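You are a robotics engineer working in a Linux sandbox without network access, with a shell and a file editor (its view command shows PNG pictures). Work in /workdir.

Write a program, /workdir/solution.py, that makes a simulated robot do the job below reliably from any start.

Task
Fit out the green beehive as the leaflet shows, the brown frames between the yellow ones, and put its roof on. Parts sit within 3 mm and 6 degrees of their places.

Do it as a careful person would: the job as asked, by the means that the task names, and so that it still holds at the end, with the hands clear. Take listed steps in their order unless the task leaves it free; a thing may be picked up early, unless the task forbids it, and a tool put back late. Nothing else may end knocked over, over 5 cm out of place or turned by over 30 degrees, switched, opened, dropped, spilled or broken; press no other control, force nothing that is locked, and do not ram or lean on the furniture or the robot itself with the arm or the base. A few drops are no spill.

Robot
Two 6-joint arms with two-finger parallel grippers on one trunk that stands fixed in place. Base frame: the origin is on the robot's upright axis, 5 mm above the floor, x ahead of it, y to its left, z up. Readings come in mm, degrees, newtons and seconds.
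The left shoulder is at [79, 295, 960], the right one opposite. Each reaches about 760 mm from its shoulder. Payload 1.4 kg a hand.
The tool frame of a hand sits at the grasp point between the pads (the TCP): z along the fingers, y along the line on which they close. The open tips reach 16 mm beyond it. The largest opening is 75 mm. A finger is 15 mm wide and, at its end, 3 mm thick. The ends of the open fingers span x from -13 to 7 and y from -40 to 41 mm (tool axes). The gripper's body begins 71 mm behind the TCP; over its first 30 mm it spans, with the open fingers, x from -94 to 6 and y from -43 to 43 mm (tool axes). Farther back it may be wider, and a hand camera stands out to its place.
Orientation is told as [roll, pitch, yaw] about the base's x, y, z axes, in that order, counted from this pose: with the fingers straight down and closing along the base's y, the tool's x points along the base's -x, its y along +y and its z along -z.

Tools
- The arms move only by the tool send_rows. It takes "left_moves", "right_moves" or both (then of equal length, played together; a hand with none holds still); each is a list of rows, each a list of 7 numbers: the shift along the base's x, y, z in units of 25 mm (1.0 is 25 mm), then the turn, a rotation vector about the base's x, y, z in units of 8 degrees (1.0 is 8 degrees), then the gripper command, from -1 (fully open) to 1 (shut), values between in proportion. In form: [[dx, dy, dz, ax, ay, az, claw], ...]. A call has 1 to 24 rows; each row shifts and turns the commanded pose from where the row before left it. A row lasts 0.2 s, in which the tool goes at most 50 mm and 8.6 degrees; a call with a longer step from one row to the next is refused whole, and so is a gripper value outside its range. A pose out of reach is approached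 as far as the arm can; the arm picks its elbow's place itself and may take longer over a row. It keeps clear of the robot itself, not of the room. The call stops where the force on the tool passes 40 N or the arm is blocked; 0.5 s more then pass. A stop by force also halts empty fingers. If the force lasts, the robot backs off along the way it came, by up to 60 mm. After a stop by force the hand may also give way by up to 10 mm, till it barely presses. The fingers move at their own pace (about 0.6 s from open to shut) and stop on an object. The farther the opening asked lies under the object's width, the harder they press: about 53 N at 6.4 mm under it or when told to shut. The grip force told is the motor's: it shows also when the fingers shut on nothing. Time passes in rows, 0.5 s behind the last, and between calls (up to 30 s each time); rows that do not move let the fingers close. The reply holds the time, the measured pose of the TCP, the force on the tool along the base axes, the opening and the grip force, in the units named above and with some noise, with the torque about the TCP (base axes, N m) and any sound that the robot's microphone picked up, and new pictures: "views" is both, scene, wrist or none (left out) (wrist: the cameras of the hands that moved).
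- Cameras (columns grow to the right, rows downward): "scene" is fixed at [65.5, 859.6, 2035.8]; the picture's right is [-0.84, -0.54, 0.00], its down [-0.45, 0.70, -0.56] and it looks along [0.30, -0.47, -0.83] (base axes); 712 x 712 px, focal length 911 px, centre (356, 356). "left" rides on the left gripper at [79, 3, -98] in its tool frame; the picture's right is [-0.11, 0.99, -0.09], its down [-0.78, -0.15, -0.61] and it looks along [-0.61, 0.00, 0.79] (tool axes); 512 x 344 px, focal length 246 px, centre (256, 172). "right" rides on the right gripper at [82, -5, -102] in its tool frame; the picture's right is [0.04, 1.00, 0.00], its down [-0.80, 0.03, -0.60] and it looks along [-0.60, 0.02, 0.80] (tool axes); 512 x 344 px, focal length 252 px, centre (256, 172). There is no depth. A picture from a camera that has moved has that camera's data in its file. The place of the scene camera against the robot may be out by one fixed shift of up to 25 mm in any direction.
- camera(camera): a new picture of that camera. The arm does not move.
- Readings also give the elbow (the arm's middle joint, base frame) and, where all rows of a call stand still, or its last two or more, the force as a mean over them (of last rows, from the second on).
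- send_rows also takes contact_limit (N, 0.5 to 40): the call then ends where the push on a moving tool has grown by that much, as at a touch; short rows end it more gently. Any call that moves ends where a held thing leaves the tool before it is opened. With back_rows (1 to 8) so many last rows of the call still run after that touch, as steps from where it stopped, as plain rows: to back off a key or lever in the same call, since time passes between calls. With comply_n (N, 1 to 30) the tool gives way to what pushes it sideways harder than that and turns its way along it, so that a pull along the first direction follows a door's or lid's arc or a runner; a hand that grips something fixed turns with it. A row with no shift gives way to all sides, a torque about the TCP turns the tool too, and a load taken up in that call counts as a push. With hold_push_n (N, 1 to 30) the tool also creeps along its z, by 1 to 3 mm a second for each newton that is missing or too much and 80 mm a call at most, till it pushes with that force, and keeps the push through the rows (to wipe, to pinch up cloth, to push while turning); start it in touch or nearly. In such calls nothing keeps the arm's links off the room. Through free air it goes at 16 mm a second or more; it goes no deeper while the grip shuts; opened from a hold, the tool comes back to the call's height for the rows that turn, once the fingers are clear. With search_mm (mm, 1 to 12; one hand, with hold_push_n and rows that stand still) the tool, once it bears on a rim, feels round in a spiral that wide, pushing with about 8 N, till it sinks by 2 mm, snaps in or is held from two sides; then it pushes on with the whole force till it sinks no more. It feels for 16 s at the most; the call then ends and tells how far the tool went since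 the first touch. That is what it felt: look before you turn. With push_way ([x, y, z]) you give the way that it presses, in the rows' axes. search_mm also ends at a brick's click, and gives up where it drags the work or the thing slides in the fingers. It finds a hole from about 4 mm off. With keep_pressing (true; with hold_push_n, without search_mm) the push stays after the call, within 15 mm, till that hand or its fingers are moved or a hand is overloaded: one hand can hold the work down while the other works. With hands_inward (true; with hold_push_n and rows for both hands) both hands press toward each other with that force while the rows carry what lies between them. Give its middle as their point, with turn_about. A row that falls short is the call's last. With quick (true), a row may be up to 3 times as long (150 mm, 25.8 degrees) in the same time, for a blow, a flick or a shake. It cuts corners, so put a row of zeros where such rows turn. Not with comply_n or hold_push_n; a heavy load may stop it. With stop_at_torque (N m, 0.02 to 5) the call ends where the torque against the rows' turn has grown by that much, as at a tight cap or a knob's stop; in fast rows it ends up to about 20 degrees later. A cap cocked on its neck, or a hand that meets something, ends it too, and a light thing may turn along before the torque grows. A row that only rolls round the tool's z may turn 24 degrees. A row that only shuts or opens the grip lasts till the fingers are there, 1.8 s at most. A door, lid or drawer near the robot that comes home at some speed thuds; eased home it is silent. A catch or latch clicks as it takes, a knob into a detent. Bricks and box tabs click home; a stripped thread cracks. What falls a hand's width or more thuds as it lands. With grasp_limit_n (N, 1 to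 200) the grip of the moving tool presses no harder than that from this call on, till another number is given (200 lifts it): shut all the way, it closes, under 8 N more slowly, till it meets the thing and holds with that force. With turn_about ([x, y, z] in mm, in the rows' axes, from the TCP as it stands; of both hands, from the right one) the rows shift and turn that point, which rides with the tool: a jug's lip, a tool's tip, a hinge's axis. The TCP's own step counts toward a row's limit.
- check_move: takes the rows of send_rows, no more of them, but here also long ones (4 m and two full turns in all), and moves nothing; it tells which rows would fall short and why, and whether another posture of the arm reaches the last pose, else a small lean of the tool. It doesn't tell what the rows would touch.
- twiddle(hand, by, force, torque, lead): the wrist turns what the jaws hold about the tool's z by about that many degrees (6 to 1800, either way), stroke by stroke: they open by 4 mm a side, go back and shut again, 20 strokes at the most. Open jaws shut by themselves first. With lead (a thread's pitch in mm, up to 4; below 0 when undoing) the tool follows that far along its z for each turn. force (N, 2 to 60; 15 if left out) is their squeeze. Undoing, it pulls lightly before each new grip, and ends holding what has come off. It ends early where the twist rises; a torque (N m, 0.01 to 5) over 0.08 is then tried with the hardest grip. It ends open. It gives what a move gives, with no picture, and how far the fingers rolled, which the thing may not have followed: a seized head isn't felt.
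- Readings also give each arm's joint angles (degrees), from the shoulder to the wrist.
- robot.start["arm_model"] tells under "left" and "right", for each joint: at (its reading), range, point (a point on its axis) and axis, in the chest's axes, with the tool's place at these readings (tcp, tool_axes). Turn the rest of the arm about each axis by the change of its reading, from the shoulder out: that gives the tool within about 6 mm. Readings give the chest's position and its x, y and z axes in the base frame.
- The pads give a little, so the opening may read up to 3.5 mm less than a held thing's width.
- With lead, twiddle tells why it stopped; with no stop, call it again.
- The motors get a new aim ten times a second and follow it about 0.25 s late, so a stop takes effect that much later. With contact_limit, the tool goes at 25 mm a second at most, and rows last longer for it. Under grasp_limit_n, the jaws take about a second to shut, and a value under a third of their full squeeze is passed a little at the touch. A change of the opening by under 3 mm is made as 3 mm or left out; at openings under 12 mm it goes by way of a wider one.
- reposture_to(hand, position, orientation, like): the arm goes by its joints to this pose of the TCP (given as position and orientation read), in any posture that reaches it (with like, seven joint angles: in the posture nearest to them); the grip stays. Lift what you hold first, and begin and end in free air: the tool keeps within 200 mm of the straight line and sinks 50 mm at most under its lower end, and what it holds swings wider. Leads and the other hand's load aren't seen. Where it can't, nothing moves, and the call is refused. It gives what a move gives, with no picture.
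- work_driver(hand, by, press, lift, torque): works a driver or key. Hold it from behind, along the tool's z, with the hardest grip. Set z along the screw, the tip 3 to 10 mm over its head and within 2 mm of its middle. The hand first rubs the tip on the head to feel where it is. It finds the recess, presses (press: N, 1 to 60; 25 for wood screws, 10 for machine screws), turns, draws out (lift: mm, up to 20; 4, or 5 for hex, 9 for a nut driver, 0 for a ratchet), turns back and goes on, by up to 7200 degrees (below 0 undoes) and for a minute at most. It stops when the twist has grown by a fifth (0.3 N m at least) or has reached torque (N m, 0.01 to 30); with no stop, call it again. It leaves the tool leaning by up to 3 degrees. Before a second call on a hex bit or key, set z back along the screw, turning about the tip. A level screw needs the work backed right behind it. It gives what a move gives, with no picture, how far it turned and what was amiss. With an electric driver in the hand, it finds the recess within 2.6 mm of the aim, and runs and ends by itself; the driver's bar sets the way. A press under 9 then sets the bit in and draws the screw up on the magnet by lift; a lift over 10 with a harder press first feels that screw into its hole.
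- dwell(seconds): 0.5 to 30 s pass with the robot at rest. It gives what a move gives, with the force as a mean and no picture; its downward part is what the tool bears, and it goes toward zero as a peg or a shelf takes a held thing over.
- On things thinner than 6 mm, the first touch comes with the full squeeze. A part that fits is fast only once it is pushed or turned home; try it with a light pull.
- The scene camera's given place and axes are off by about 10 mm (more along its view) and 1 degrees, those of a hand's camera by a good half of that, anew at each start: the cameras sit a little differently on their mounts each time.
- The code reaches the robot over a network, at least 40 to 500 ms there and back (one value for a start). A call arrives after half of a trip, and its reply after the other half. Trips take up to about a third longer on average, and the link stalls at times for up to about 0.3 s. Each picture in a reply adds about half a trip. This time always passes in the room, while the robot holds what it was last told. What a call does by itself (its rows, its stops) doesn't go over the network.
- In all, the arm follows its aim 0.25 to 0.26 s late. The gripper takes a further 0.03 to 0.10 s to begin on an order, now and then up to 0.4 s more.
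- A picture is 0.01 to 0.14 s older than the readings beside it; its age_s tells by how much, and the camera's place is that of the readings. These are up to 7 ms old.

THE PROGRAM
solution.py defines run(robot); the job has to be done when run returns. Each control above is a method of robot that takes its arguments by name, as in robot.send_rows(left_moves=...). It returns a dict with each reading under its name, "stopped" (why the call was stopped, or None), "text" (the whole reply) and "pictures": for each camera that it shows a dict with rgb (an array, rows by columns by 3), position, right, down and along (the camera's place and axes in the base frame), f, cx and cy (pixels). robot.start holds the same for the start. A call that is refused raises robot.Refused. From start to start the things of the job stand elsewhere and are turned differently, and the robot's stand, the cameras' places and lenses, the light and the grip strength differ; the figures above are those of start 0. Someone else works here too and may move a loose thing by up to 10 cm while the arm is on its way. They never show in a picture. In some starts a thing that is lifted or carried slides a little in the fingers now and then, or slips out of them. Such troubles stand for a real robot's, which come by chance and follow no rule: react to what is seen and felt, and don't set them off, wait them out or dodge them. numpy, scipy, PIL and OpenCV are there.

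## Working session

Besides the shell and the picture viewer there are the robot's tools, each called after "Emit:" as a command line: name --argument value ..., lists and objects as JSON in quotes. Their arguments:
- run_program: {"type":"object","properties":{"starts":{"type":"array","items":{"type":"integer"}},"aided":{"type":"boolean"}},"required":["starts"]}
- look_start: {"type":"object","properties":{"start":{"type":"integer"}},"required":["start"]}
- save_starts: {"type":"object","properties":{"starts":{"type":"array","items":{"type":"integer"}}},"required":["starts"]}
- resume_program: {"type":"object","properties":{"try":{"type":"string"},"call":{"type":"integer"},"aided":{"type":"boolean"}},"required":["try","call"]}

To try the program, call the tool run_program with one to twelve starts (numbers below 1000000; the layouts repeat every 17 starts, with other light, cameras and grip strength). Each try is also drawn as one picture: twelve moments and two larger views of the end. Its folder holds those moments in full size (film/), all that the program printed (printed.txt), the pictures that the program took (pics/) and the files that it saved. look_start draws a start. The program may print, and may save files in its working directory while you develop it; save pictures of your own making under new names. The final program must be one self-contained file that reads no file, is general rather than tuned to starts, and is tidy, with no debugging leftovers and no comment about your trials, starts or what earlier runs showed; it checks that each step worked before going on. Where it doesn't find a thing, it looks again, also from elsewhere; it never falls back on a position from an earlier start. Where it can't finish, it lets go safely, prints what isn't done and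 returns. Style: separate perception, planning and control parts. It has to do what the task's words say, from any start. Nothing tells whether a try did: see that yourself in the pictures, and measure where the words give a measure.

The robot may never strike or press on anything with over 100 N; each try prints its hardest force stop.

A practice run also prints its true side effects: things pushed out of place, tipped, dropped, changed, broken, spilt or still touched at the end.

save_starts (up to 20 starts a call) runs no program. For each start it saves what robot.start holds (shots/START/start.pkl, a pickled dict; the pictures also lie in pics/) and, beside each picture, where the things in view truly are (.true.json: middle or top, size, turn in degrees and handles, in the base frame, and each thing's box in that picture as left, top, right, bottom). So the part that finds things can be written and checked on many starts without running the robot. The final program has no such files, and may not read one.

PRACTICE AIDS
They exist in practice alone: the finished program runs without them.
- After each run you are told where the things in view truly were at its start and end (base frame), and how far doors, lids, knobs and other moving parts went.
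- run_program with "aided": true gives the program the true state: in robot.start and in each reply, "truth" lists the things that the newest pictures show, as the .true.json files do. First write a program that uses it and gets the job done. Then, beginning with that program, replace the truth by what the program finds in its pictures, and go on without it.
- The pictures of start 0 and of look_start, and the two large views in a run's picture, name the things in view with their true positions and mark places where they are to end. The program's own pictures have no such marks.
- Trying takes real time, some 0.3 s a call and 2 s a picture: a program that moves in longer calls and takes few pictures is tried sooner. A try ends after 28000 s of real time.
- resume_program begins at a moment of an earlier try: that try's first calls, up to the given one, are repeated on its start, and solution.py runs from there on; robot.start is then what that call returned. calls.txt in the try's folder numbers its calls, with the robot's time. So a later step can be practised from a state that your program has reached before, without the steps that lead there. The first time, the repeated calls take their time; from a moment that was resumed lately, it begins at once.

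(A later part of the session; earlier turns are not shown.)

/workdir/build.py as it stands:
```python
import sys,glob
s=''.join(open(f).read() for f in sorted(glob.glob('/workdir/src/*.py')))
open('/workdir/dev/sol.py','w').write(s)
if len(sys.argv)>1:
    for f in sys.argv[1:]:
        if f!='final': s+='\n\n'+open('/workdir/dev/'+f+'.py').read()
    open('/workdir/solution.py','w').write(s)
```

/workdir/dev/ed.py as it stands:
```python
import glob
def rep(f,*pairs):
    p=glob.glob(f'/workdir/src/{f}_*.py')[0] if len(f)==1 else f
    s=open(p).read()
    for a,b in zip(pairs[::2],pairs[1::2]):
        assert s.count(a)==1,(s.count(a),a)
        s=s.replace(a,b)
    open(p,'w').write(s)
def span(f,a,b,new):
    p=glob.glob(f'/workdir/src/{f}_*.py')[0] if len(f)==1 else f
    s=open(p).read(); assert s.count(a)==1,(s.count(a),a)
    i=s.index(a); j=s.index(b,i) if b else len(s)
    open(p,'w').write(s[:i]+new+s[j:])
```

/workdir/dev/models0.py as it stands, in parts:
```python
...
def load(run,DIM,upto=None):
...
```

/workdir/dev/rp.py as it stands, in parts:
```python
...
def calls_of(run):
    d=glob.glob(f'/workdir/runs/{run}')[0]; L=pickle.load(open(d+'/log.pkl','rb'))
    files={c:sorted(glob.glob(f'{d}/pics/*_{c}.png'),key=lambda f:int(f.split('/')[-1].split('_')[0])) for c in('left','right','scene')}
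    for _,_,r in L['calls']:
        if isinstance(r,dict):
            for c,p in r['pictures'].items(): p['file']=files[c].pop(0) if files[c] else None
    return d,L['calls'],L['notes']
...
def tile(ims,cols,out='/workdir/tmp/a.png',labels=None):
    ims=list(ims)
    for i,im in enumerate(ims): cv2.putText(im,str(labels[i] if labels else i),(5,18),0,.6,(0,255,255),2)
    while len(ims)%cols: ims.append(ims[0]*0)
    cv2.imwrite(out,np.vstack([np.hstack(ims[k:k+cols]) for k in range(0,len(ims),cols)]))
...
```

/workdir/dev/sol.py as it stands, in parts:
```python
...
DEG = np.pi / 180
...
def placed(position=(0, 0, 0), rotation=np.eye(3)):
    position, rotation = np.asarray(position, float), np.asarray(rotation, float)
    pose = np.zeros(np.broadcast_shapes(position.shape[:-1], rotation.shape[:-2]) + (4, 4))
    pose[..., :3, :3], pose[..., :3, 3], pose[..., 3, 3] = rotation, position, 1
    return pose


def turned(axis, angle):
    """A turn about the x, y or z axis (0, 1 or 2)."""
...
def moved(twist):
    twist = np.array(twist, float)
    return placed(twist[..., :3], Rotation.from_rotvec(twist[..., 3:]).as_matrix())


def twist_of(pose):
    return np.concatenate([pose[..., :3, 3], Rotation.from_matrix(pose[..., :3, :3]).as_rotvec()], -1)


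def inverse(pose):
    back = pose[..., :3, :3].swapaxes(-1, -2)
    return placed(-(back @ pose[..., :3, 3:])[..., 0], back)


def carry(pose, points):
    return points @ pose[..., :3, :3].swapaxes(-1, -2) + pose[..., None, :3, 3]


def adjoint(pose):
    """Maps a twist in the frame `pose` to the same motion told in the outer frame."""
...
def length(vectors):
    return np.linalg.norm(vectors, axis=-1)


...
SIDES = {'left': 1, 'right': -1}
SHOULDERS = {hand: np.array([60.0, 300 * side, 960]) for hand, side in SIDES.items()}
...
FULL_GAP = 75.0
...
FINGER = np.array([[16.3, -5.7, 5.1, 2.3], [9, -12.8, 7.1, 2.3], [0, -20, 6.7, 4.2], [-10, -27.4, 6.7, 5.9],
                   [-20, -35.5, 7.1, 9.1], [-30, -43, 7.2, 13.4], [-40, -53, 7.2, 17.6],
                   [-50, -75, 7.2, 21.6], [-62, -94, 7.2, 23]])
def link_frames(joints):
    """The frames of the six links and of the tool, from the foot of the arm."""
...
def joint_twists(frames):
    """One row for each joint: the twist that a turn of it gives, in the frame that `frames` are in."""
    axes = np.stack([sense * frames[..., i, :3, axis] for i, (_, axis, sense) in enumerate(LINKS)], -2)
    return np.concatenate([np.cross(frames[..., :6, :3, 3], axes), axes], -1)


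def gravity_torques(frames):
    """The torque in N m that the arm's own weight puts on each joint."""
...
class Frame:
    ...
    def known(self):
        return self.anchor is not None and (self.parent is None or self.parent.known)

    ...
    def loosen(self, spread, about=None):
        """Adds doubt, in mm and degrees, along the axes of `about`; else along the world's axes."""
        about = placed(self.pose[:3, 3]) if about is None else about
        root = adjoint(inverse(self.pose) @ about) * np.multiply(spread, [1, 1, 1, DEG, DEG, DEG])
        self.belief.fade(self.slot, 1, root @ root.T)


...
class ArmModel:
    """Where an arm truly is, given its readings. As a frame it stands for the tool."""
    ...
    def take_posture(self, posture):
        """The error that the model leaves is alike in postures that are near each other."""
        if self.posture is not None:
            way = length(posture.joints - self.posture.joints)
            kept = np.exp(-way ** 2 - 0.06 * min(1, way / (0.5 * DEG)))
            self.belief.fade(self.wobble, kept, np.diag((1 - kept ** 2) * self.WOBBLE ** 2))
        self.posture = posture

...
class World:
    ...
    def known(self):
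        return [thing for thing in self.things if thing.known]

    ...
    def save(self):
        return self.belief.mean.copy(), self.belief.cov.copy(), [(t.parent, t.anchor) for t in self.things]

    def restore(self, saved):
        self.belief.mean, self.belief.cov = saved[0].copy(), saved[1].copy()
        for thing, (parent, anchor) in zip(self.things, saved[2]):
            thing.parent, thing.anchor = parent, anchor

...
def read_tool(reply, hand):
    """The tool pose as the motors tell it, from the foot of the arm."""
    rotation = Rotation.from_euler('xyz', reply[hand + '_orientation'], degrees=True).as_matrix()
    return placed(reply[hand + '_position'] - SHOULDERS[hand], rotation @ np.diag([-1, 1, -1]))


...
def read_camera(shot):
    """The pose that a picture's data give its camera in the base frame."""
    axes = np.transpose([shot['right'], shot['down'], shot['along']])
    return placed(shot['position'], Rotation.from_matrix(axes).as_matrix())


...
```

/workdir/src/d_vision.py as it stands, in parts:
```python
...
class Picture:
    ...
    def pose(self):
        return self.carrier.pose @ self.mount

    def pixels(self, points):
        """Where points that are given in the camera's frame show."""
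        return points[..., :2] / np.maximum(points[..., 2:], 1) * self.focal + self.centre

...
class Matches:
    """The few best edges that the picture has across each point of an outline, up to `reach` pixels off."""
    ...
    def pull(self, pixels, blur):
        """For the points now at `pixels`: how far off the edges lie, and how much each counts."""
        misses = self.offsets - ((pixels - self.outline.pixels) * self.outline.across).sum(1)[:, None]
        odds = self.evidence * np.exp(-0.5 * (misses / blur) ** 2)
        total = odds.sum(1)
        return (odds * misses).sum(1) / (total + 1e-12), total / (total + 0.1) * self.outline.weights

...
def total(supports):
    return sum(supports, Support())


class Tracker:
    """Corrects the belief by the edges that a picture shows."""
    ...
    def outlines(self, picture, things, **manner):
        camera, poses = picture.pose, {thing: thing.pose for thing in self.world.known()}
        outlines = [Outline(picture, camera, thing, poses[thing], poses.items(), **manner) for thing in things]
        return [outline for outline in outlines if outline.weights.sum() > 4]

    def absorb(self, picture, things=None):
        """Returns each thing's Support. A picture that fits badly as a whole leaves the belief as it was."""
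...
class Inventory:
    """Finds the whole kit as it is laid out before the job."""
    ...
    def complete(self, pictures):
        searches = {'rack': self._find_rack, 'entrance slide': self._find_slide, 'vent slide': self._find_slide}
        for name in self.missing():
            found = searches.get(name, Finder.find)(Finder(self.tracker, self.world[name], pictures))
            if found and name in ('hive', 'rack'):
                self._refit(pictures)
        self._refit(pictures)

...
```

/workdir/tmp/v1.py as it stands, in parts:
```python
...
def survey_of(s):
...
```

```bash
cd /workdir && cat > tmp/v5.py <<'EOF'
import sys; sys.path.insert(0,'/workdir/tmp')
from v1 import *
ims=[];lab=[]
z, back, front, thickness = FINGER.T
rim = np.vstack([np.c_[front, FULL_GAP / 2 + thickness, z][::-1], np.c_[back, 0 * z + FULL_GAP / 2, z][:5]])
half = np.vstack([np.linspace(a, b, 9)[1:-1] for a, b in zip(rim, rim[1:])]); P=np.vstack([half,half*(1,-1,1)])
for s in eval(sys.argv[1]):
    W,pics,truth,notes=survey_of(s); d,calls,_=calls_of(f'010_start{s}')
    for h,a in W.arms.items():
        told=inverse(placed(SHOULDERS[h])@read_tool(calls[0][2],h))@read_camera(calls[0][2]['pictures'][h])
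        print(s,h,a.camera_mount[:3,3]-told[:3,3],twist_of(inverse(told)@a.camera_mount)[3:]/DEG,[p.postures[h].gap for p in pics if p.name==h][:5])
        ps=[p for p in pics if p.name==h and p.postures[h].gap>74]; im=cv2.resize((np.mean([p.colours for p in ps],0)**.7*255).astype(np.uint8)[:,:,::-1],None,fx=1.25,fy=1.25)
        for p in ps[0].pixels(carry(inverse(a.camera_mount),P)): cv2.circle(im,tuple((((p+.5)*1.25-.5)*8).round().astype(int)),5,(0,255,0),-1,cv2.LINE_AA,3)
        ims.append(im[::-1,::-1][:300].copy()); lab.append((s,h))
tile(ims,3,labels=lab)
EOF
python tmp/v5.py "[23,17,25]"
```

```text
23 left [ 3.89  0.17 -7.76] [ 0.02 -0.08  0.01] [75.0, 75.1, 75.1, 75.1, 75.1]
23 right [ 1.68 -1.65 -1.71] [-0.   -0.02 -0.01] [75.0, 75.1, 75.1, 75.1, 75.1]
17 left [ 5.02  1.61 -1.26] [0.   0.14 0.12] [75.0, 75.0, 75.0, 75.0, 75.0]
17 right [-7.6  -3.47  7.53] [0.18 0.09 0.11] [75.0, 75.0, 75.0, 75.0, 75.0]
25 left [-5.02  2.34  3.08] [ 0.28 -0.03  0.07] [75.0, 75.0, 75.0, 75.0, 75.0]
25 right [ 7.26 -2.06  1.95] [ 0.14 -0.   -0.03] [75.0, 75.0, 75.0, 75.0, 75.0]
```

View /workdir/tmp/a.png

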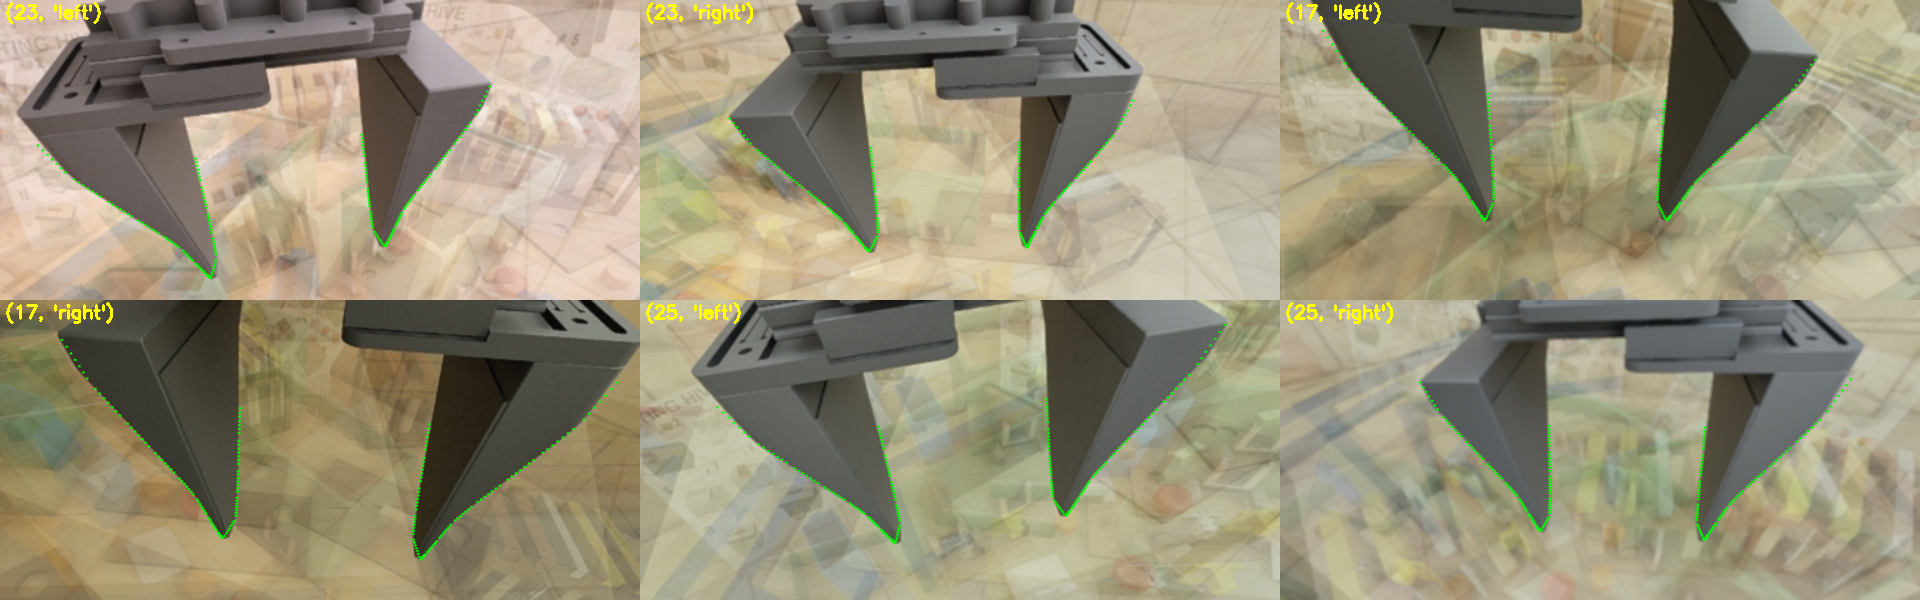

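```bash
cd /workdir && cd dev && python - <<'EOF'
from ed import *
rep('d',"z, back, front, thickness = FINGER.T","z, back, front, thickness = FINGER[:-1].T")
EOF
cd .. && python build.py && cat > tmp/v6.py <<'EOF'
import sys; sys.path.insert(0,'/workdir/tmp')
from v1 import *
s=int(sys.argv[1]); W,pics,truth,notes=survey_of(s); T=Tracker(W); I=Inventory(T); I.ORDER=('hive','crown board','feeder','rack','roof','landing board','feed bung','cell plug')
def show():
    print('scale',W['hive'].scale,'table',-W.base.pose[2,3])
    m=W.belief.mean
    for h,a in W.arms.items(): print(h,'foot',m[a.foot.slot]/[1,1,1,DEG,DEG,DEG],'zeros',m[a.zeros]/DEG,'give',m[a.give]/DEG,'tool',m[a.tool_error]/[1,1,1,DEG,DEG,DEG],m[a.play]/DEG)
orf=I._refit
def rf(p):
    ab=T.absorb; out=[]
    def a2(p,th=None):
        r=ab(p,th); t=total(r.values()); out.append(f'{t.share:.2f}/{t.expected:.0f}'); return r
    T.absorb=a2; orf(p); T.absorb=ab; print(' '.join(out)); show()
I._refit=rf; I.complete(pics); rf(pics); rf(pics[::-1])
EOF
python tmp/v6.py 23
```

```text
0.66/232 0.84/128 0.84/337 0.79/73 0.82/326 0.84/334 0.84/336 0.75/388 0.78/765 0.63/5 0.62/183 0.75/515 0.82/81 0.00/0 0.83/178 0.80/91 0.82/229 0.81/431 0.00/0 0.00/0 0.80/72 0.79/21 0.00/0 0.65/208
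scale 0.958040893374513 table 738.0084876026026
left foot [-18.33  -1.42  -0.43   0.12   0.49   0.  ] zeros [ 0.09 -0.77 -0.09 -5.49 -0.4   0.5 ] give [0.   0.05 0.02 0.4  0.68 0.  ] tool [ 0.43 -0.9  -0.48 -0.    0.09  0.04] [0.08]
right foot [ 9.44  1.53  0.69 -0.12 -0.21 -0.02] zeros [-0.7   0.32  0.    3.54  1.38 -3.56] give [0.   0.07 0.03 0.59 0.63 0.  ] tool [-0.19  0.17 -0.7   0.09 -0.15  0.08] [0.15]
0.77/453 0.85/299 0.84/686 0.84/182 0.81/702 0.83/545 0.84/570 0.77/816 0.82/1004 0.00/0 0.74/258 0.74/570 0.84/173 0.82/74 0.84/372 0.85/276 0.83/666 0.81/845 0.83/717 0.80/58 0.85/175 0.82/396 0.83/143 0.77/425
scale 0.9603838200037036 table 736.8422554444013
left foot [-20.66  -2.91   2.67   0.08   0.66   0.  ] zeros [ 0.14 -0.91  0.2  -5.92 -0.28  0.58] give [0.   0.08 0.03 0.13 0.85 0.  ] tool [ 1.41 -0.42 -1.34  0.1   0.06  0.01] [0.03]
right foot [10.81  3.64 -2.23 -0.22 -0.11 -0.02] zeros [-0.95 -0.02 -0.06  3.85  1.66 -3.25] give [0.   0.08 0.03 0.8  0.63 0.  ] tool [ 0.01 -0.43 -1.13  0.41 -0.29  0.11] [0.16]
0.82/695 0.85/346 0.84/947 0.84/350 0.81/924 0.84/604 0.84/621 0.77/819 0.82/1074 0.70/29 0.79/503 0.77/652 0.84/347 0.83/78 0.85/426 0.84/372 0.83/791 0.81/845 0.83/718 0.80/58 0.85/212 0.83/455 0.83/143 0.82/692
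scale 0.9600461397206667 table 738.0191234788683
left foot [-21.93  -3.56   4.6    0.07   0.68   0.  ] zeros [ 0.09 -1.21  0.62 -6.3  -0.29  0.65] give [ 0.    0.12  0.04 -0.21  1.03  0.  ] tool [ 0.98 -0.14 -3.    0.06  0.13  0.02] [0.07]
right foot [11.91  3.   -4.29 -0.24 -0.01 -0.02] zeros [-0.95 -0.41 -0.17  4.16  1.69 -3.22] give [0.   0.08 0.03 0.95 0.63 0.  ] tool [-0.03 -0.55 -1.64  0.4  -0.29  0.12] [0.15]
0.82/717 0.85/344 0.84/942 0.84/349 0.81/925 0.84/603 0.84/621 0.78/812 0.83/1064 0.70/29 0.80/505 0.77/652 0.84/346 0.83/84 0.85/426 0.84/372 0.83/791 0.82/842 0.83/718 0.80/58 0.85/213 0.82/456 0.83/143 0.82/693
scale 0.9597209849158769 table 738.591255063472
left foot [-21.97  -3.67   5.73   0.05   0.69   0.  ] zeros [ 0.09 -1.43  0.98 -6.59 -0.27  0.67] give [ 0.    0.14  0.05 -0.43  1.15  0.  ] tool [ 0.82 -0.24 -3.89  0.05  0.15  0.04] [0.08]
right foot [12.45  3.24 -5.51 -0.25  0.03 -0.02] zeros [-0.95 -0.57 -0.28  4.34  1.69 -3.22] give [0.   0.08 0.02 1.03 0.64 0.  ] tool [-0.01 -0.57 -2.04  0.39 -0.28  0.12] [0.15]
0.82/670 0.83/143 0.83/439 0.85/212 0.80/59 0.84/716 0.81/840 0.83/788 0.84/366 0.85/425 0.83/91 0.85/348 0.77/646 0.80/561 0.75/33 0.83/1060 0.79/792 0.84/617 0.84/598 0.81/923 0.83/350 0.84/947 0.85/342 0.82/724
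scale 0.9594405843573137 table 739.0211731960649
left foot [-21.71  -3.62   6.74   0.07   0.69   0.  ] zeros [ 0.1  -1.67  1.28 -6.81 -0.3   0.66] give [ 0.    0.16  0.05 -0.59  1.25  0.  ] tool [ 0.61 -0.31 -4.43  0.08  0.16  0.03] [0.09]
right foot [12.82  3.31 -6.54 -0.26  0.04 -0.02] zeros [-0.95 -0.68 -0.38  4.5   1.7  -3.23] give [0.   0.08 0.02 1.08 0.64 0.  ] tool [-0.   -0.5  -2.32  0.4  -0.26  0.12] [0.14]
```

```bash
cd /workdir && cat > tmp/k5.py <<'EOF'
import sys; sys.path.insert(0,'/workdir/tmp')
from v1 import *
from multiprocessing import Pool
def f(s):
    ArmModel.WOBBLE=np.r_[[0.9] * 3, [0.2 * DEG] * 3]
    W,pics,truth,notes=survey_of(s); T=Tracker(W); I=Inventory(T); I.ORDER=('hive','crown board','feeder','rack','roof','landing board','feed bung','cell plug'); I.complete(pics)
    m=W.belief.mean
    for h,a in W.arms.items(): print(s,h,'foot',m[a.foot.slot]/[1,1,1,DEG,DEG,DEG],'zeros',m[a.zeros]/DEG)
    ArmModel.WOBBLE=np.r_[[6] * 3, [1 * DEG] * 3]; T._align_roughly=lambda *a:None
    for k in range(2):
        for t in W.known(): t.loosen((2,2,0,0,0,1))
        for p in pics: T.absorb(p)
    A=[];B=[]
    for t in W.known():
        c=[u for u in truth if NAMES.get(u['name'],u['name'])==t.name]
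        if c: A.append(t.middle); B.append(min(c,key=lambda u:length(u['centre']-t.middle-740*Z))['centre'])
    A=np.array(A);B=np.array(B); a=A[:,0]+1j*A[:,1]; b=B[:,0]+1j*B[:,1]; k=np.vdot(a-a.mean(),b-b.mean())/np.vdot(a-a.mean(),a-a.mean()); R=turned(2,np.angle(k))[:3,:3]; sc=abs(k); t=B.mean(0)-sc*R@A.mean(0)
    print(s,'sim scale',sc,'rms',(sc*A@R.T+t-B).std(0),'kit',W['hive'].scale*sc,truth[0]['size'][0]/246)
    out=[]
    for p in pics:
        if p.name=='scene': continue
        for h,a in W.arms.items(): a.take_posture(p.postures[h])
        sup=total(T.absorb(p).values()); C=p.pose; C=placed(sc*R@C[:3,3]+t,R@C[:3,:3])
        out.append((s,p.name,p.postures[p.name],placed(-SHOULDERS[p.name])@C@inverse(p.mount),sup.found))
    return out
if __name__=='__main__':
    pickle.dump(sum(Pool(2).map(f,range(17,26),1),[]),open('/workdir/tmp/k5.pkl','wb'))
EOF
python tmp/k5.py | sort
```

```text
17 left foot [-1.9  -3.18  1.54 -0.06  0.45 -0.02] zeros [-0.61 -0.13 -0.1  -1.67  0.67 -0.11]
17 right foot [ 6.1   3.19 -1.16  0.01  0.25  0.02] zeros [ 0.64 -0.13  0.05  1.32 -3.59  1.82]
17 sim scale 0.9970863696212287 rms [1.49 1.06 0.53] kit 1.0275519821649435 1.032520325203252
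18 left foot [ 2.88  2.28  0.47  0.08 -0.07 -0.  ] zeros [-0.07  0.6  -0.13  0.8  -0.89  2.1 ]
18 right foot [-5.98 -0.8  -0.1   0.04  0.47 -0.01] zeros [-0.17  0.02 -0.14 -0.73 -0.44 -1.89]
18 sim scale 0.9982037435805823 rms [0.29 0.27 0.38] kit 1.0287977613801402 1.032520325203252
19 left foot [10.9  -0.99  0.33  0.24  0.22 -0.  ] zeros [-0.03 -0.02  0.12  2.27 -0.19 -2.9 ]
19 right foot [-1.59  0.79 -0.29  0.28  0.02  0.02] zeros [ 0.77 -0.03 -0.02 -0.74 -2.49 -0.61]
19 sim scale 0.9979661492517382 rms [0.46 0.28 0.39] kit 1.072704746465427 1.0731707317073171
20 left foot [-4.88 -0.89  1.02 -0.04  0.49 -0.  ] zeros [-0.11  0.19 -0.34 -2.37  0.67  1.58]
20 right foot [ 3.54  0.26 -0.41  0.01  0.57 -0.  ] zeros [-0.14 -0.17 -0.04 -0.8   0.42  0.76]
20 sim scale 0.9995793717612613 rms [0.26 0.39 0.33] kit 1.0132316534649533 1.016260162601626
21 left foot [ 9.17 -2.16 -1.9   0.15  0.64  0.  ] zeros [ 0.16 -0.32 -0.09  3.96 -0.42 -1.9 ]
21 right foot [-11.72   1.42   2.6    0.1   -0.13   0.01] zeros [ 0.54  0.73 -0.16 -1.41 -1.92  1.91]
21 sim scale 0.9966214856978982 rms [0.22 0.23 0.33] kit 1.011063534003207 1.0121951219512195
22 left foot [ 9.76 -1.48 -0.14  0.05 -0.4   0.02] zeros [ 0.61  0.43  0.11  2.46 -1.28 -0.56]
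22 right foot [-7.39 -1.    0.34 -0.06 -0.03  0.  ] zeros [ 0.13  0.49 -0.49 -1.37  0.36  1.37]
22 sim scale 1.0000713287230678 rms [0.26 0.35 0.22] kit 0.9855798949656146 0.9878048780487805
23 left foot [-21.93  -3.56   4.6    0.07   0.68   0.  ] zeros [ 0.09 -1.21  0.62 -6.3  -0.29  0.65]
23 right foot [11.91  3.   -4.29 -0.24 -0.01 -0.02] zeros [-0.95 -0.41 -0.17  4.16  1.69 -3.22]
23 sim scale 1.0101939270277547 rms [0.31 0.16 0.16] kit 0.9699781920225164 0.9715447154471545
24 left foot [10.29 -0.35 -0.19  0.    0.13 -0.  ] zeros [-0.01 -0.05 -0.01  0.46 -0.36  1.43]
24 right foot [-4.96 -2.26 -0.06  0.06  0.53 -0.  ] zeros [-0.03 -0.17 -0.36 -2.59  0.19  1.28]
24 sim scale 1.0010582855324412 rms [0.29 0.36 0.24] kit 1.0449070033088765 1.0447154471544715
25 left foot [-2.85  2.6   2.07  0.04  0.88  0.  ] zeros [ 0.14 -0.31 -0.19 -0.19  0.39  3.65]
25 right foot [ 5.07 -0.4  -1.97  0.02 -0.14  0.  ] zeros [ 0.18  0.5  -0.1   0.99  0.47  1.48]
25 sim scale 0.9982911920433597 rms [0.49 0.39 0.24] kit 1.0697945763237038 1.0731707317073171
```

```bash
cd /workdir && cat > tmp/k6.py <<'EOF'
import sys; sys.path.insert(0,'/workdir/tmp')
from v1 import *
D=pickle.load(open('/workdir/tmp/k5.pkl','rb'))
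def feats(p,T):
    F=link_frames(p.joints); tcp=F[6,:3,3]; to=placed(-tcp); e=np.r_[T[:3,3]-tcp,Rotation.from_matrix(T[:3,:3]@F[6,:3,:3].T).as_rotvec()]
    J=joint_twists(to@F).T*DEG; A=adjoint(to); At=adjoint(to@F[6]); g=gravity_torques(F)
    f=dict(zeros=J*[.6,.6,.5,2.5,2,2.5],shift=A[:,:3]*[10,6,3],tilt=A[:,3:]*DEG*[.2,1,.1],give=(J*g)[:,1:5]*[.06,.04,.5,.6],play=J[:,:1]*p.play*.2,
      tool=At*[1.5,1.5,1.5,.4*DEG,.4*DEG,.4*DEG],toolbig=At[:,:3]*10,gain=J*(p.joints-[0,.5,1.2,1.2,0,0])*1.,wrot=np.eye(6)[:,3:]*2*DEG,
      wrist=adjoint(to@F[3])[:,:3]*10,radial=adjoint(to@F[0])[:,:2]*10,links=np.c_[adjoint(to@F[1])[:,2],adjoint(to@F[2])[:,2]]*3,scale=np.r_[tcp,0,0,0][:,None]*.01)
    return e,f
base=['zeros','shift','tilt','give','play','tool']
for extra in [[],['toolbig'],['gain'],['wrot'],['wrist'],['radial'],['links'],['scale']]:
    out=[];R=[]
    for s in range(17,26):
        for h in SIDES:
            d=[(feats(p,T),n) for s_,h_,p,T,n in D if (s_,h_)==(s,h) and n>250]
            w=np.concatenate([1/np.r_[[.9]*3,[.15*DEG]*3] for _,n in d]); e=np.concatenate([x[0][0] for x in d])*w; A=np.vstack([np.hstack([x[0][1][k] for k in base+extra]) for x in d])*w[:,None]
            S=A@A.T+np.eye(len(e)); r=np.linalg.solve(S,e); out.append((e@r+np.linalg.slogdet(S)[1])/2); R.append((r/w).reshape(-1,6))
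            if not extra and len(sys.argv)>1: x=A.T@r; print(s,h,len(d),x[:6]*[.6,.6,.5,2.5,2,2.5],x[6:9]*[10,6,3],x[9:12]*[.2,1,.1],'tcp err at start',d[0][0][0][:3], R[-1].std(0)/[1,1,1,DEG,DEG,DEG])
    print(extra,round(sum(out)),np.round(out).astype(int),np.vstack(R).std(0)/[1,1,1,DEG,DEG,DEG])
EOF
python tmp/k6.py v
```

```text
17 left 9 [-0.26 -0.23  0.05 -1.38  0.62 -0.08] [-5.32 -0.52 -1.26] [ 0.02 -0.55 -0.01] tcp err at start [-1.38 -0.08  1.16] [0.42 0.32 0.61 0.12 0.06 0.07]
17 right 6 [ 0.93 -0.02  0.13  1.39 -3.54  1.9 ] [ 5.44  7.01 -2.  ] [-0.09 -0.61  0.03] tcp err at start [-3.31  0.19  0.25] [0.51 0.36 0.56 0.14 0.09 0.03]
18 left 7 [ 0.24  0.49 -0.07  1.13 -0.83  2.01] [ 4.85  1.1  -0.36] [ 0.15 -0.88  0.01] tcp err at start [-1.23  1.54  0.92] [0.88 0.18 0.35 0.07 0.06 0.07]
18 right 11 [ 0.06  0.05 -0.13 -0.37 -0.41 -1.93] [-1.6  -0.24 -1.49] [ 0.03 -0.5   0.  ] tcp err at start [-1.56 -0.38  1.45] [0.36 0.37 0.35 0.1  0.09 0.03]
19 left 7 [ 0.16 -0.07 -0.02  2.59 -0.32 -3.02] [10.57 -1.49 -1.72] [ 0.33 -0.65  0.  ] tcp err at start [-1.   -3.93  3.79] [0.34 0.44 0.32 0.05 0.09 0.08]
19 right 10 [ 0.74 -0.1  -0.05 -0.2  -2.4  -0.62] [-0.77  2.14 -2.78] [ 0.19 -0.94  0.02] tcp err at start [-0.9  -1.65  1.95] [0.46 0.45 0.44 0.1  0.11 0.07]
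20 left 8 [-0.06  0.23 -0.33 -2.    0.59  1.55] [-9.84 -0.78  1.01] [-0.01 -0.53 -0.  ] tcp err at start [-1.81 -4.86  2.44] [0.52 0.32 0.43 0.12 0.08 0.06]
20 right 10 [-0.13 -0.13 -0.12 -0.43  0.38  0.76] [-1.42  0.58 -0.38] [ 0.01 -0.36 -0.  ] tcp err at start [-1.82 -0.49  1.83] [0.48 0.36 0.32 0.1  0.08 0.05]
21 left 6 [ 0.15 -0.04 -0.19  4.13 -0.47 -1.93] [16.19 -1.67 -3.19] [ 0.25 -0.19  0.  ] tcp err at start [-0.8  -3.03  1.49] [0.9  0.67 0.3  0.06 0.12 0.07]
21 right 11 [ 0.46  0.67 -0.12 -0.96 -1.91  1.85] [-3.94  3.82 -0.87] [ 0.06 -1.11  0.01] tcp err at start [-0.    1.24  0.37] [0.25 0.47 0.23 0.08 0.08 0.09]
22 left 7 [ 0.6   0.5   0.18  2.49 -1.37 -0.6 ] [11.08 -0.42 -1.29] [ 0.12 -1.22  0.02] tcp err at start [ 0.28 -6.16  0.61] [0.24 0.25 0.45 0.1  0.12 0.06]
22 right 11 [ 0.07  0.67 -0.28 -1.29  0.36  1.33] [-6.57 -0.4  -1.27] [-0.08 -0.98  0.  ] tcp err at start [-1.26 -5.05  1.04] [0.39 0.33 0.26 0.1  0.09 0.06]
23 left 10 [ 0.43 -0.93  0.69 -6.48 -0.25  0.52] [-22.75  -2.7    6.95] [ 0.02 -0.4   0.01] tcp err at start [-0.35 -5.27  1.31] [2.36 0.86 0.35 0.12 0.14 0.11]
23 right 7 [-0.55  0.13  0.1   3.57  1.49 -3.38] [15.46 -1.5  -1.96] [-0.23 -0.79 -0.02] tcp err at start [-0.12  8.55  2.55] [0.54 0.39 0.54 0.11 0.08 0.05]
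24 left 7 [ 0.29  0.02  0.1   0.55 -0.39  1.29] [ 2.33  0.16 -0.  ] [ 0.04 -0.82  0.01] tcp err at start [-2.09 -2.13  0.48] [0.58 0.29 0.77 0.09 0.1  0.08]
24 right 11 [ 0.15 -0.15 -0.18 -2.47  0.16  1.25] [-10.86  -1.47   0.56] [ 0.05 -0.4   0.  ] tcp err at start [-2.95 -9.5   1.93] [0.48 0.56 0.48 0.09 0.11 0.06]
25 left 6 [-0.1  -0.33  0.03 -0.13  0.49  3.65] [-0.26  1.4   1.55] [ 0.1  -0.06 -0.  ] tcp err at start [-1.65  0.39  2.35] [0.58 0.21 0.29 0.1  0.06 0.06]
25 right 11 [-0.1   0.5  -0.12  1.36  0.52  1.49] [ 5.44 -0.23 -3.18] [ 0.01 -1.08 -0.  ] tcp err at start [-0.78 -3.36  1.63] [0.41 0.55 0.54 0.08 0.1  0.08]
[] 911 [ 48  45  43  49  44  51  46  46  49  50  45  50 105  48  45  54  39  54] [0.77 0.45 0.44 0.1  0.1  0.07]
['toolbig'] 986 [ 52  50  47  53  48  56  50  50  53  54  50  54 109  53  50  57  44  57] [0.73 0.39 0.44 0.1  0.1  0.07]
['gain'] 976 [53 50 48 55 48 56 50 52 49 57 50 55 91 52 49 59 44 59] [0.61 0.41 0.41 0.08 0.08 0.06]
['wrot'] 993 [ 52  49  47  55  48  56  51  52  52  55  49  56 110  52  48  59  43  59] [0.74 0.43 0.41 0.08 0.09 0.07]
['wrist'] 982 [ 52  48  47  54  48  55  50  51  51  55  49  55 106  53  49  59  43  58] [0.71 0.43 0.42 0.09 0.09 0.07]
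['radial'] 963 [ 51  46  46  52  46  54  49  50  50  54  48  54 108  51  48  57  42  57] [0.75 0.42 0.41 0.09 0.09 0.07]
['links'] 909 [49 46 44 50 45 52 47 48 47 52 46 51 87 49 46 55 40 55] [0.62 0.45 0.41 0.1  0.09 0.07]
['scale'] 914 [49 46 44 50 44 51 47 47 46 51 46 51 98 49 46 55 40 53] [0.68 0.45 0.43 0.1  0.09 0.07]
```

```bash
cd /workdir && cat > tmp/k7.py <<'EOF'
import sys; sys.path.insert(0,'/workdir/tmp')
from v1 import *
from scipy.optimize import least_squares
D=pickle.load(open('/workdir/tmp/k5.pkl','rb'))
def model(x,q,play):
    g=gravity_torques(link_frames(q)); b=(x[:6]*[.6,.6,.5,2.5,2,2.5]+(np.array([0,.045,.025,.45,.6,0])+x[6:12]*[0,.03,.03,.25,.3,0])*g)*DEG; b[:,0]+=(.17+.08*x[12])*DEG*play
    F=link_frames(q+b); T=F[:,6].copy(); T[:,:3,3]+=LS*(F[:,1,:3,2]*x[25]+F[:,2,:3,2]*x[26]+F[:,3,:3,2]*x[27]*.5)
    return moved(x[13:19]*[15,10,6,.2*DEG,.5*DEG,.1*DEG])@turned(1,-.7*DEG)@T@moved(x[19:25]*[1.5,1.5,1.5,.4*DEG,.4*DEG,.4*DEG])
for s in range(17,26):
  for h in SIDES:
    d=[(p,T) for s_,h_,p,T,n in D if (s_,h_)==(s,h) and n>250]; q=np.array([p.joints for p,_ in d]); pl=np.array([p.play for p,_ in d]); T=np.array([T for _,T in d]); o=[]
    for LS in (0,3):
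        f=lambda x:np.r_[(twist_of(inverse(model(x,q,pl))@T)/np.r_[[.8]*3,[.15*DEG]*3]).ravel(),x]
        r=least_squares(f,np.zeros(28)); o.append(round(2*r.cost/len(d)/6,2))
        if (s,h)==(23,'left'): print(np.c_[q/DEG,T[:,:3,3]-model(r.x,q,pl)[:,:3,3],r.fun[:-28].reshape(-1,6)[:,3:]*.15])
    print(s,h,o,r.x[25:]*3,r.x[19:22]*1.5,r.x[12])
EOF
python tmp/k7.py
```

```text
17 left [np.float64(0.37), np.float64(0.37)] [ 0.22 -0.25 -0.48] [ 0.34  0.25 -1.08] -0.2444970990943739
17 right [np.float64(0.64), np.float64(0.61)] [-1.44  0.17 -0.29] [ 0.67 -0.44 -0.33] -0.2647998896207646
18 left [np.float64(0.42), np.float64(0.41)] [-0.55  0.49 -1.45] [ 1.13  0.28 -0.97] -0.1611030518602839
18 right [np.float64(0.3), np.float64(0.28)] [-0.48 -0.76 -1.06] [ 0.57  0.14 -1.49] -0.45128037988902414
19 left [np.float64(0.41), np.float64(0.37)] [-1.15 -1.2  -0.81] [ 0.81 -0.01 -0.83] -0.3837043920143197
19 right [np.float64(0.43), np.float64(0.4)] [ 0.06 -1.54 -0.49] [ 0.33 -0.17 -0.66] -0.8274241102874645
20 left [np.float64(0.41), np.float64(0.4)] [-0.06 -0.21 -1.44] [ 0.64  0.2  -1.03] -0.0799161940005516
20 right [np.float64(0.3), np.float64(0.29)] [ 0.07 -0.85 -0.98] [ 0.94 -0.22 -1.12] -0.6687907125109348
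21 left [np.float64(0.87), np.float64(0.61)] [-4.21 -1.27 -1.04] [ 0.26  0.78 -0.66] -0.044532929302521417
21 right [np.float64(0.32), np.float64(0.32)] [-0.48 -0.03 -0.98] [ 0.71 -0.21 -1.2 ] -0.42680734466962145
22 left [np.float64(0.43), np.float64(0.41)] [-0.91  0.96  0.05] [0.43 0.05 0.03] -0.040907535373036784
22 right [np.float64(0.31), np.float64(0.29)] [-1.02 -0.17 -1.44] [ 0.52 -0.31 -1.23] -0.15647634283244108
[[ -8.12   2.76  98.67  80.21  -0.51   7.97  -0.53  -0.16   0.58   0.05   0.06  -0.06]
 [ 37.9    9.5   90.69  77.5    0.39  11.4   -1.68  -0.27  -0.09   0.15  -0.16   0.08]
 [  8.18  10.43  89.73  77.72  -0.28  -5.89  -1.92  -0.06   0.7   -0.12  -0.12  -0.07]
 [-23.67   8.86  91.47  83.7    0.03  -0.42  -1.54  -1.15   0.25   0.12  -0.12  -0.07]
 [-41.89  25.97  65.77  79.68   5.71   0.1   -3.95   0.46   0.29   0.05   0.07  -0.06]
 [-14.1   37.69  52.32  69.54  -7.81  -7.7    1.94   0.73   0.2   -0.24   0.16  -0.01]
 [-11.81  38.3   50.19  79.89 -10.12  69.8    3.59   1.44  -0.15   0.09  -0.03   0.11]
 [ 23.98  38.24  49.78  80.11  11.99 -70.29   3.71  -1.77  -0.92  -0.05  -0.05  -0.12]
 [-14.14  37.89  50.31  79.83  11.69 -60.01   1.82   0.9   -0.62   0.06   0.08  -0.08]
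 [ 44.89  -0.39  99.8   77.19   0.01   0.27  -1.49  -0.13  -0.05  -0.11   0.1    0.27]]
[[ -8.12   2.76  98.67  80.21  -0.51   7.97   1.2   -0.7    0.48   0.06   0.07  -0.06]
 [ 37.9    9.5   90.69  77.5    0.39  11.4   -1.68  -0.6   -0.62   0.14  -0.14   0.05]
 [  8.18  10.43  89.73  77.72  -0.28  -5.89  -1.26  -0.32   0.27  -0.11  -0.11  -0.04]
 [-23.67   8.86  91.47  83.7    0.03  -0.42  -0.51  -1.64   0.11   0.13  -0.06  -0.03]
 [-41.89  25.97  65.77  79.68   5.71   0.1   -3.48   0.74   0.19   0.05   0.08  -0.03]
 [-14.1   37.69  52.32  69.54  -7.81  -7.7    0.96   1.32   0.06  -0.28   0.1   -0.03]
 [-11.81  38.3   50.19  79.89 -10.12  69.8    1.47   0.72  -0.01   0.04  -0.01   0.07]
 [ 23.98  38.24  49.78  80.11  11.99 -70.29   2.18  -1.89  -0.4    0.    -0.03  -0.13]
 [-14.14  37.89  50.31  79.83  11.69 -60.01   1.33   1.41   0.02   0.09   0.07  -0.05]
 [ 44.89  -0.39  99.8   77.19   0.01   0.27  -0.27   0.95  -0.19  -0.12   0.03   0.25]]
23 left [np.float64(2.85), np.float64(1.78)] [ 9.9  -1.41  2.65] [ 0.63 -0.39 -1.36] -0.7510876361449722
23 right [np.float64(0.6), np.float64(0.58)] [-1.34 -0.23 -0.61] [ 0.84 -0.29 -0.52] -0.5619168069647594
24 left [np.float64(0.51), np.float64(0.48)] [-0.38  1.29 -0.18] [ 0.53 -0.05 -0.3 ] -0.28266178924336516
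24 right [np.float64(0.45), np.float64(0.44)] [ 0.41 -1.02 -0.61] [ 0.58 -0.47 -1.52] -0.41505758153811856
25 left [np.float64(0.37), np.float64(0.35)] [ 0.68  0.85 -0.14] [ 0.74  0.1  -0.29] -0.12563321745136283
25 right [np.float64(0.44), np.float64(0.41)] [-0.95 -1.05 -1.47] [ 0.31 -0.18 -1.78] -0.24011065064392828
```

```bash
cd /workdir && cat > tmp/k8.py <<'EOF'
import sys; sys.path.insert(0,'/workdir/tmp')
from v1 import *
s=int(sys.argv[1])
W,pics,truth,notes=survey_of(s); T=Tracker(W); I=Inventory(T); I.ORDER=('hive','crown board','feeder','rack','roof','landing board','feed bung','cell plug'); I.complete(pics)
ArmModel.WOBBLE=np.r_[[6] * 3, [1 * DEG] * 3]; T._align_roughly=lambda *a:None
for k in range(3):
    for t in W.known(): t.loosen((2,2,0,0,0,1))
    for p in pics: T.absorb(p)
print(W['hive'].scale)
for i,p in enumerate(pics):
    if p.name=='scene': continue
    for h,a in W.arms.items(): a.take_posture(p.postures[h])
    sv=W.save(); f0=p.focal; o=[]
    for k in (.98,.99,1,1.01,1.02):
        W.restore(sv); p.focal=f0*k; T.absorb(p); r=[Matches(x,3).pull(x.pixels,.8) for x in T.outlines(p,W.known())]
        if r: m,w=(np.concatenate(c) for c in zip(*r)); o.append(np.sqrt(w@m**2/w.sum()))
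        if k==1: wob=W.arms[p.name].pose[:3,:3]@W.belief.mean[W.arms[p.name].wobble][:3]
    W.restore(sv); p.focal=f0
    if w.sum()>250 and o: print(i,p.name,f0,round(w.sum()),np.array(o),wob)
EOF
python tmp/k8.py 23
```

```text
0.9602178413609932
1 right 228.4 294 [0.27 0.24 0.24 0.23 0.24] [0.82 0.06 0.45]
2 left 257.0 846 [0.3  0.27 0.25 0.25 0.28] [-0.32 -0.13  1.24]
3 left 257.0 303 [0.32 0.31 0.31 0.32 0.36] [-2.48 -0.19  0.05]
4 left 257.0 748 [0.31 0.27 0.27 0.29 0.33] [-2.01 -0.07  1.04]
5 left 257.0 500 [0.34 0.29 0.26 0.28 0.33] [-1.28 -1.26  0.63]
6 left 257.0 523 [0.3  0.26 0.26 0.28 0.31] [-2.9   0.56  0.11]
7 left 257.0 623 [0.32 0.33 0.35 0.36 0.39] [ 1.85  0.02 -0.06]
8 left 257.0 823 [0.34 0.29 0.37 0.49 0.59] [ 2.47  1.32 -0.94]
10 left 257.0 389 [0.33 0.28 0.28 0.3  0.3 ] [ 3.19 -1.88 -1.44]
11 left 257.0 496 [0.37 0.3  0.28 0.31 0.4 ] [ 1.83  0.94 -0.87]
12 left 257.0 316 [0.27 0.26 0.27 0.3  0.34] [-1.73  0.34  0.58]
14 right 228.4 364 [0.25 0.23 0.22 0.23 0.26] [1.1  0.35 0.84]
15 right 228.4 314 [0.28 0.27 0.27 0.28 0.29] [ 1.58 -0.73 -0.98]
16 right 228.4 676 [0.29 0.27 0.27 0.29 0.31] [-0.39 -0.66 -0.24]
17 right 228.4 689 [0.29 0.26 0.25 0.26 0.28] [-0.63 -0.1   0.15]
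18 right 228.4 590 [0.33 0.29 0.27 0.27 0.3 ] [-0.2 -0.2 -0.5]
21 right 228.4 377 [0.25 0.23 0.24 0.26 0.29] [-1.05  0.12 -0.47]
```

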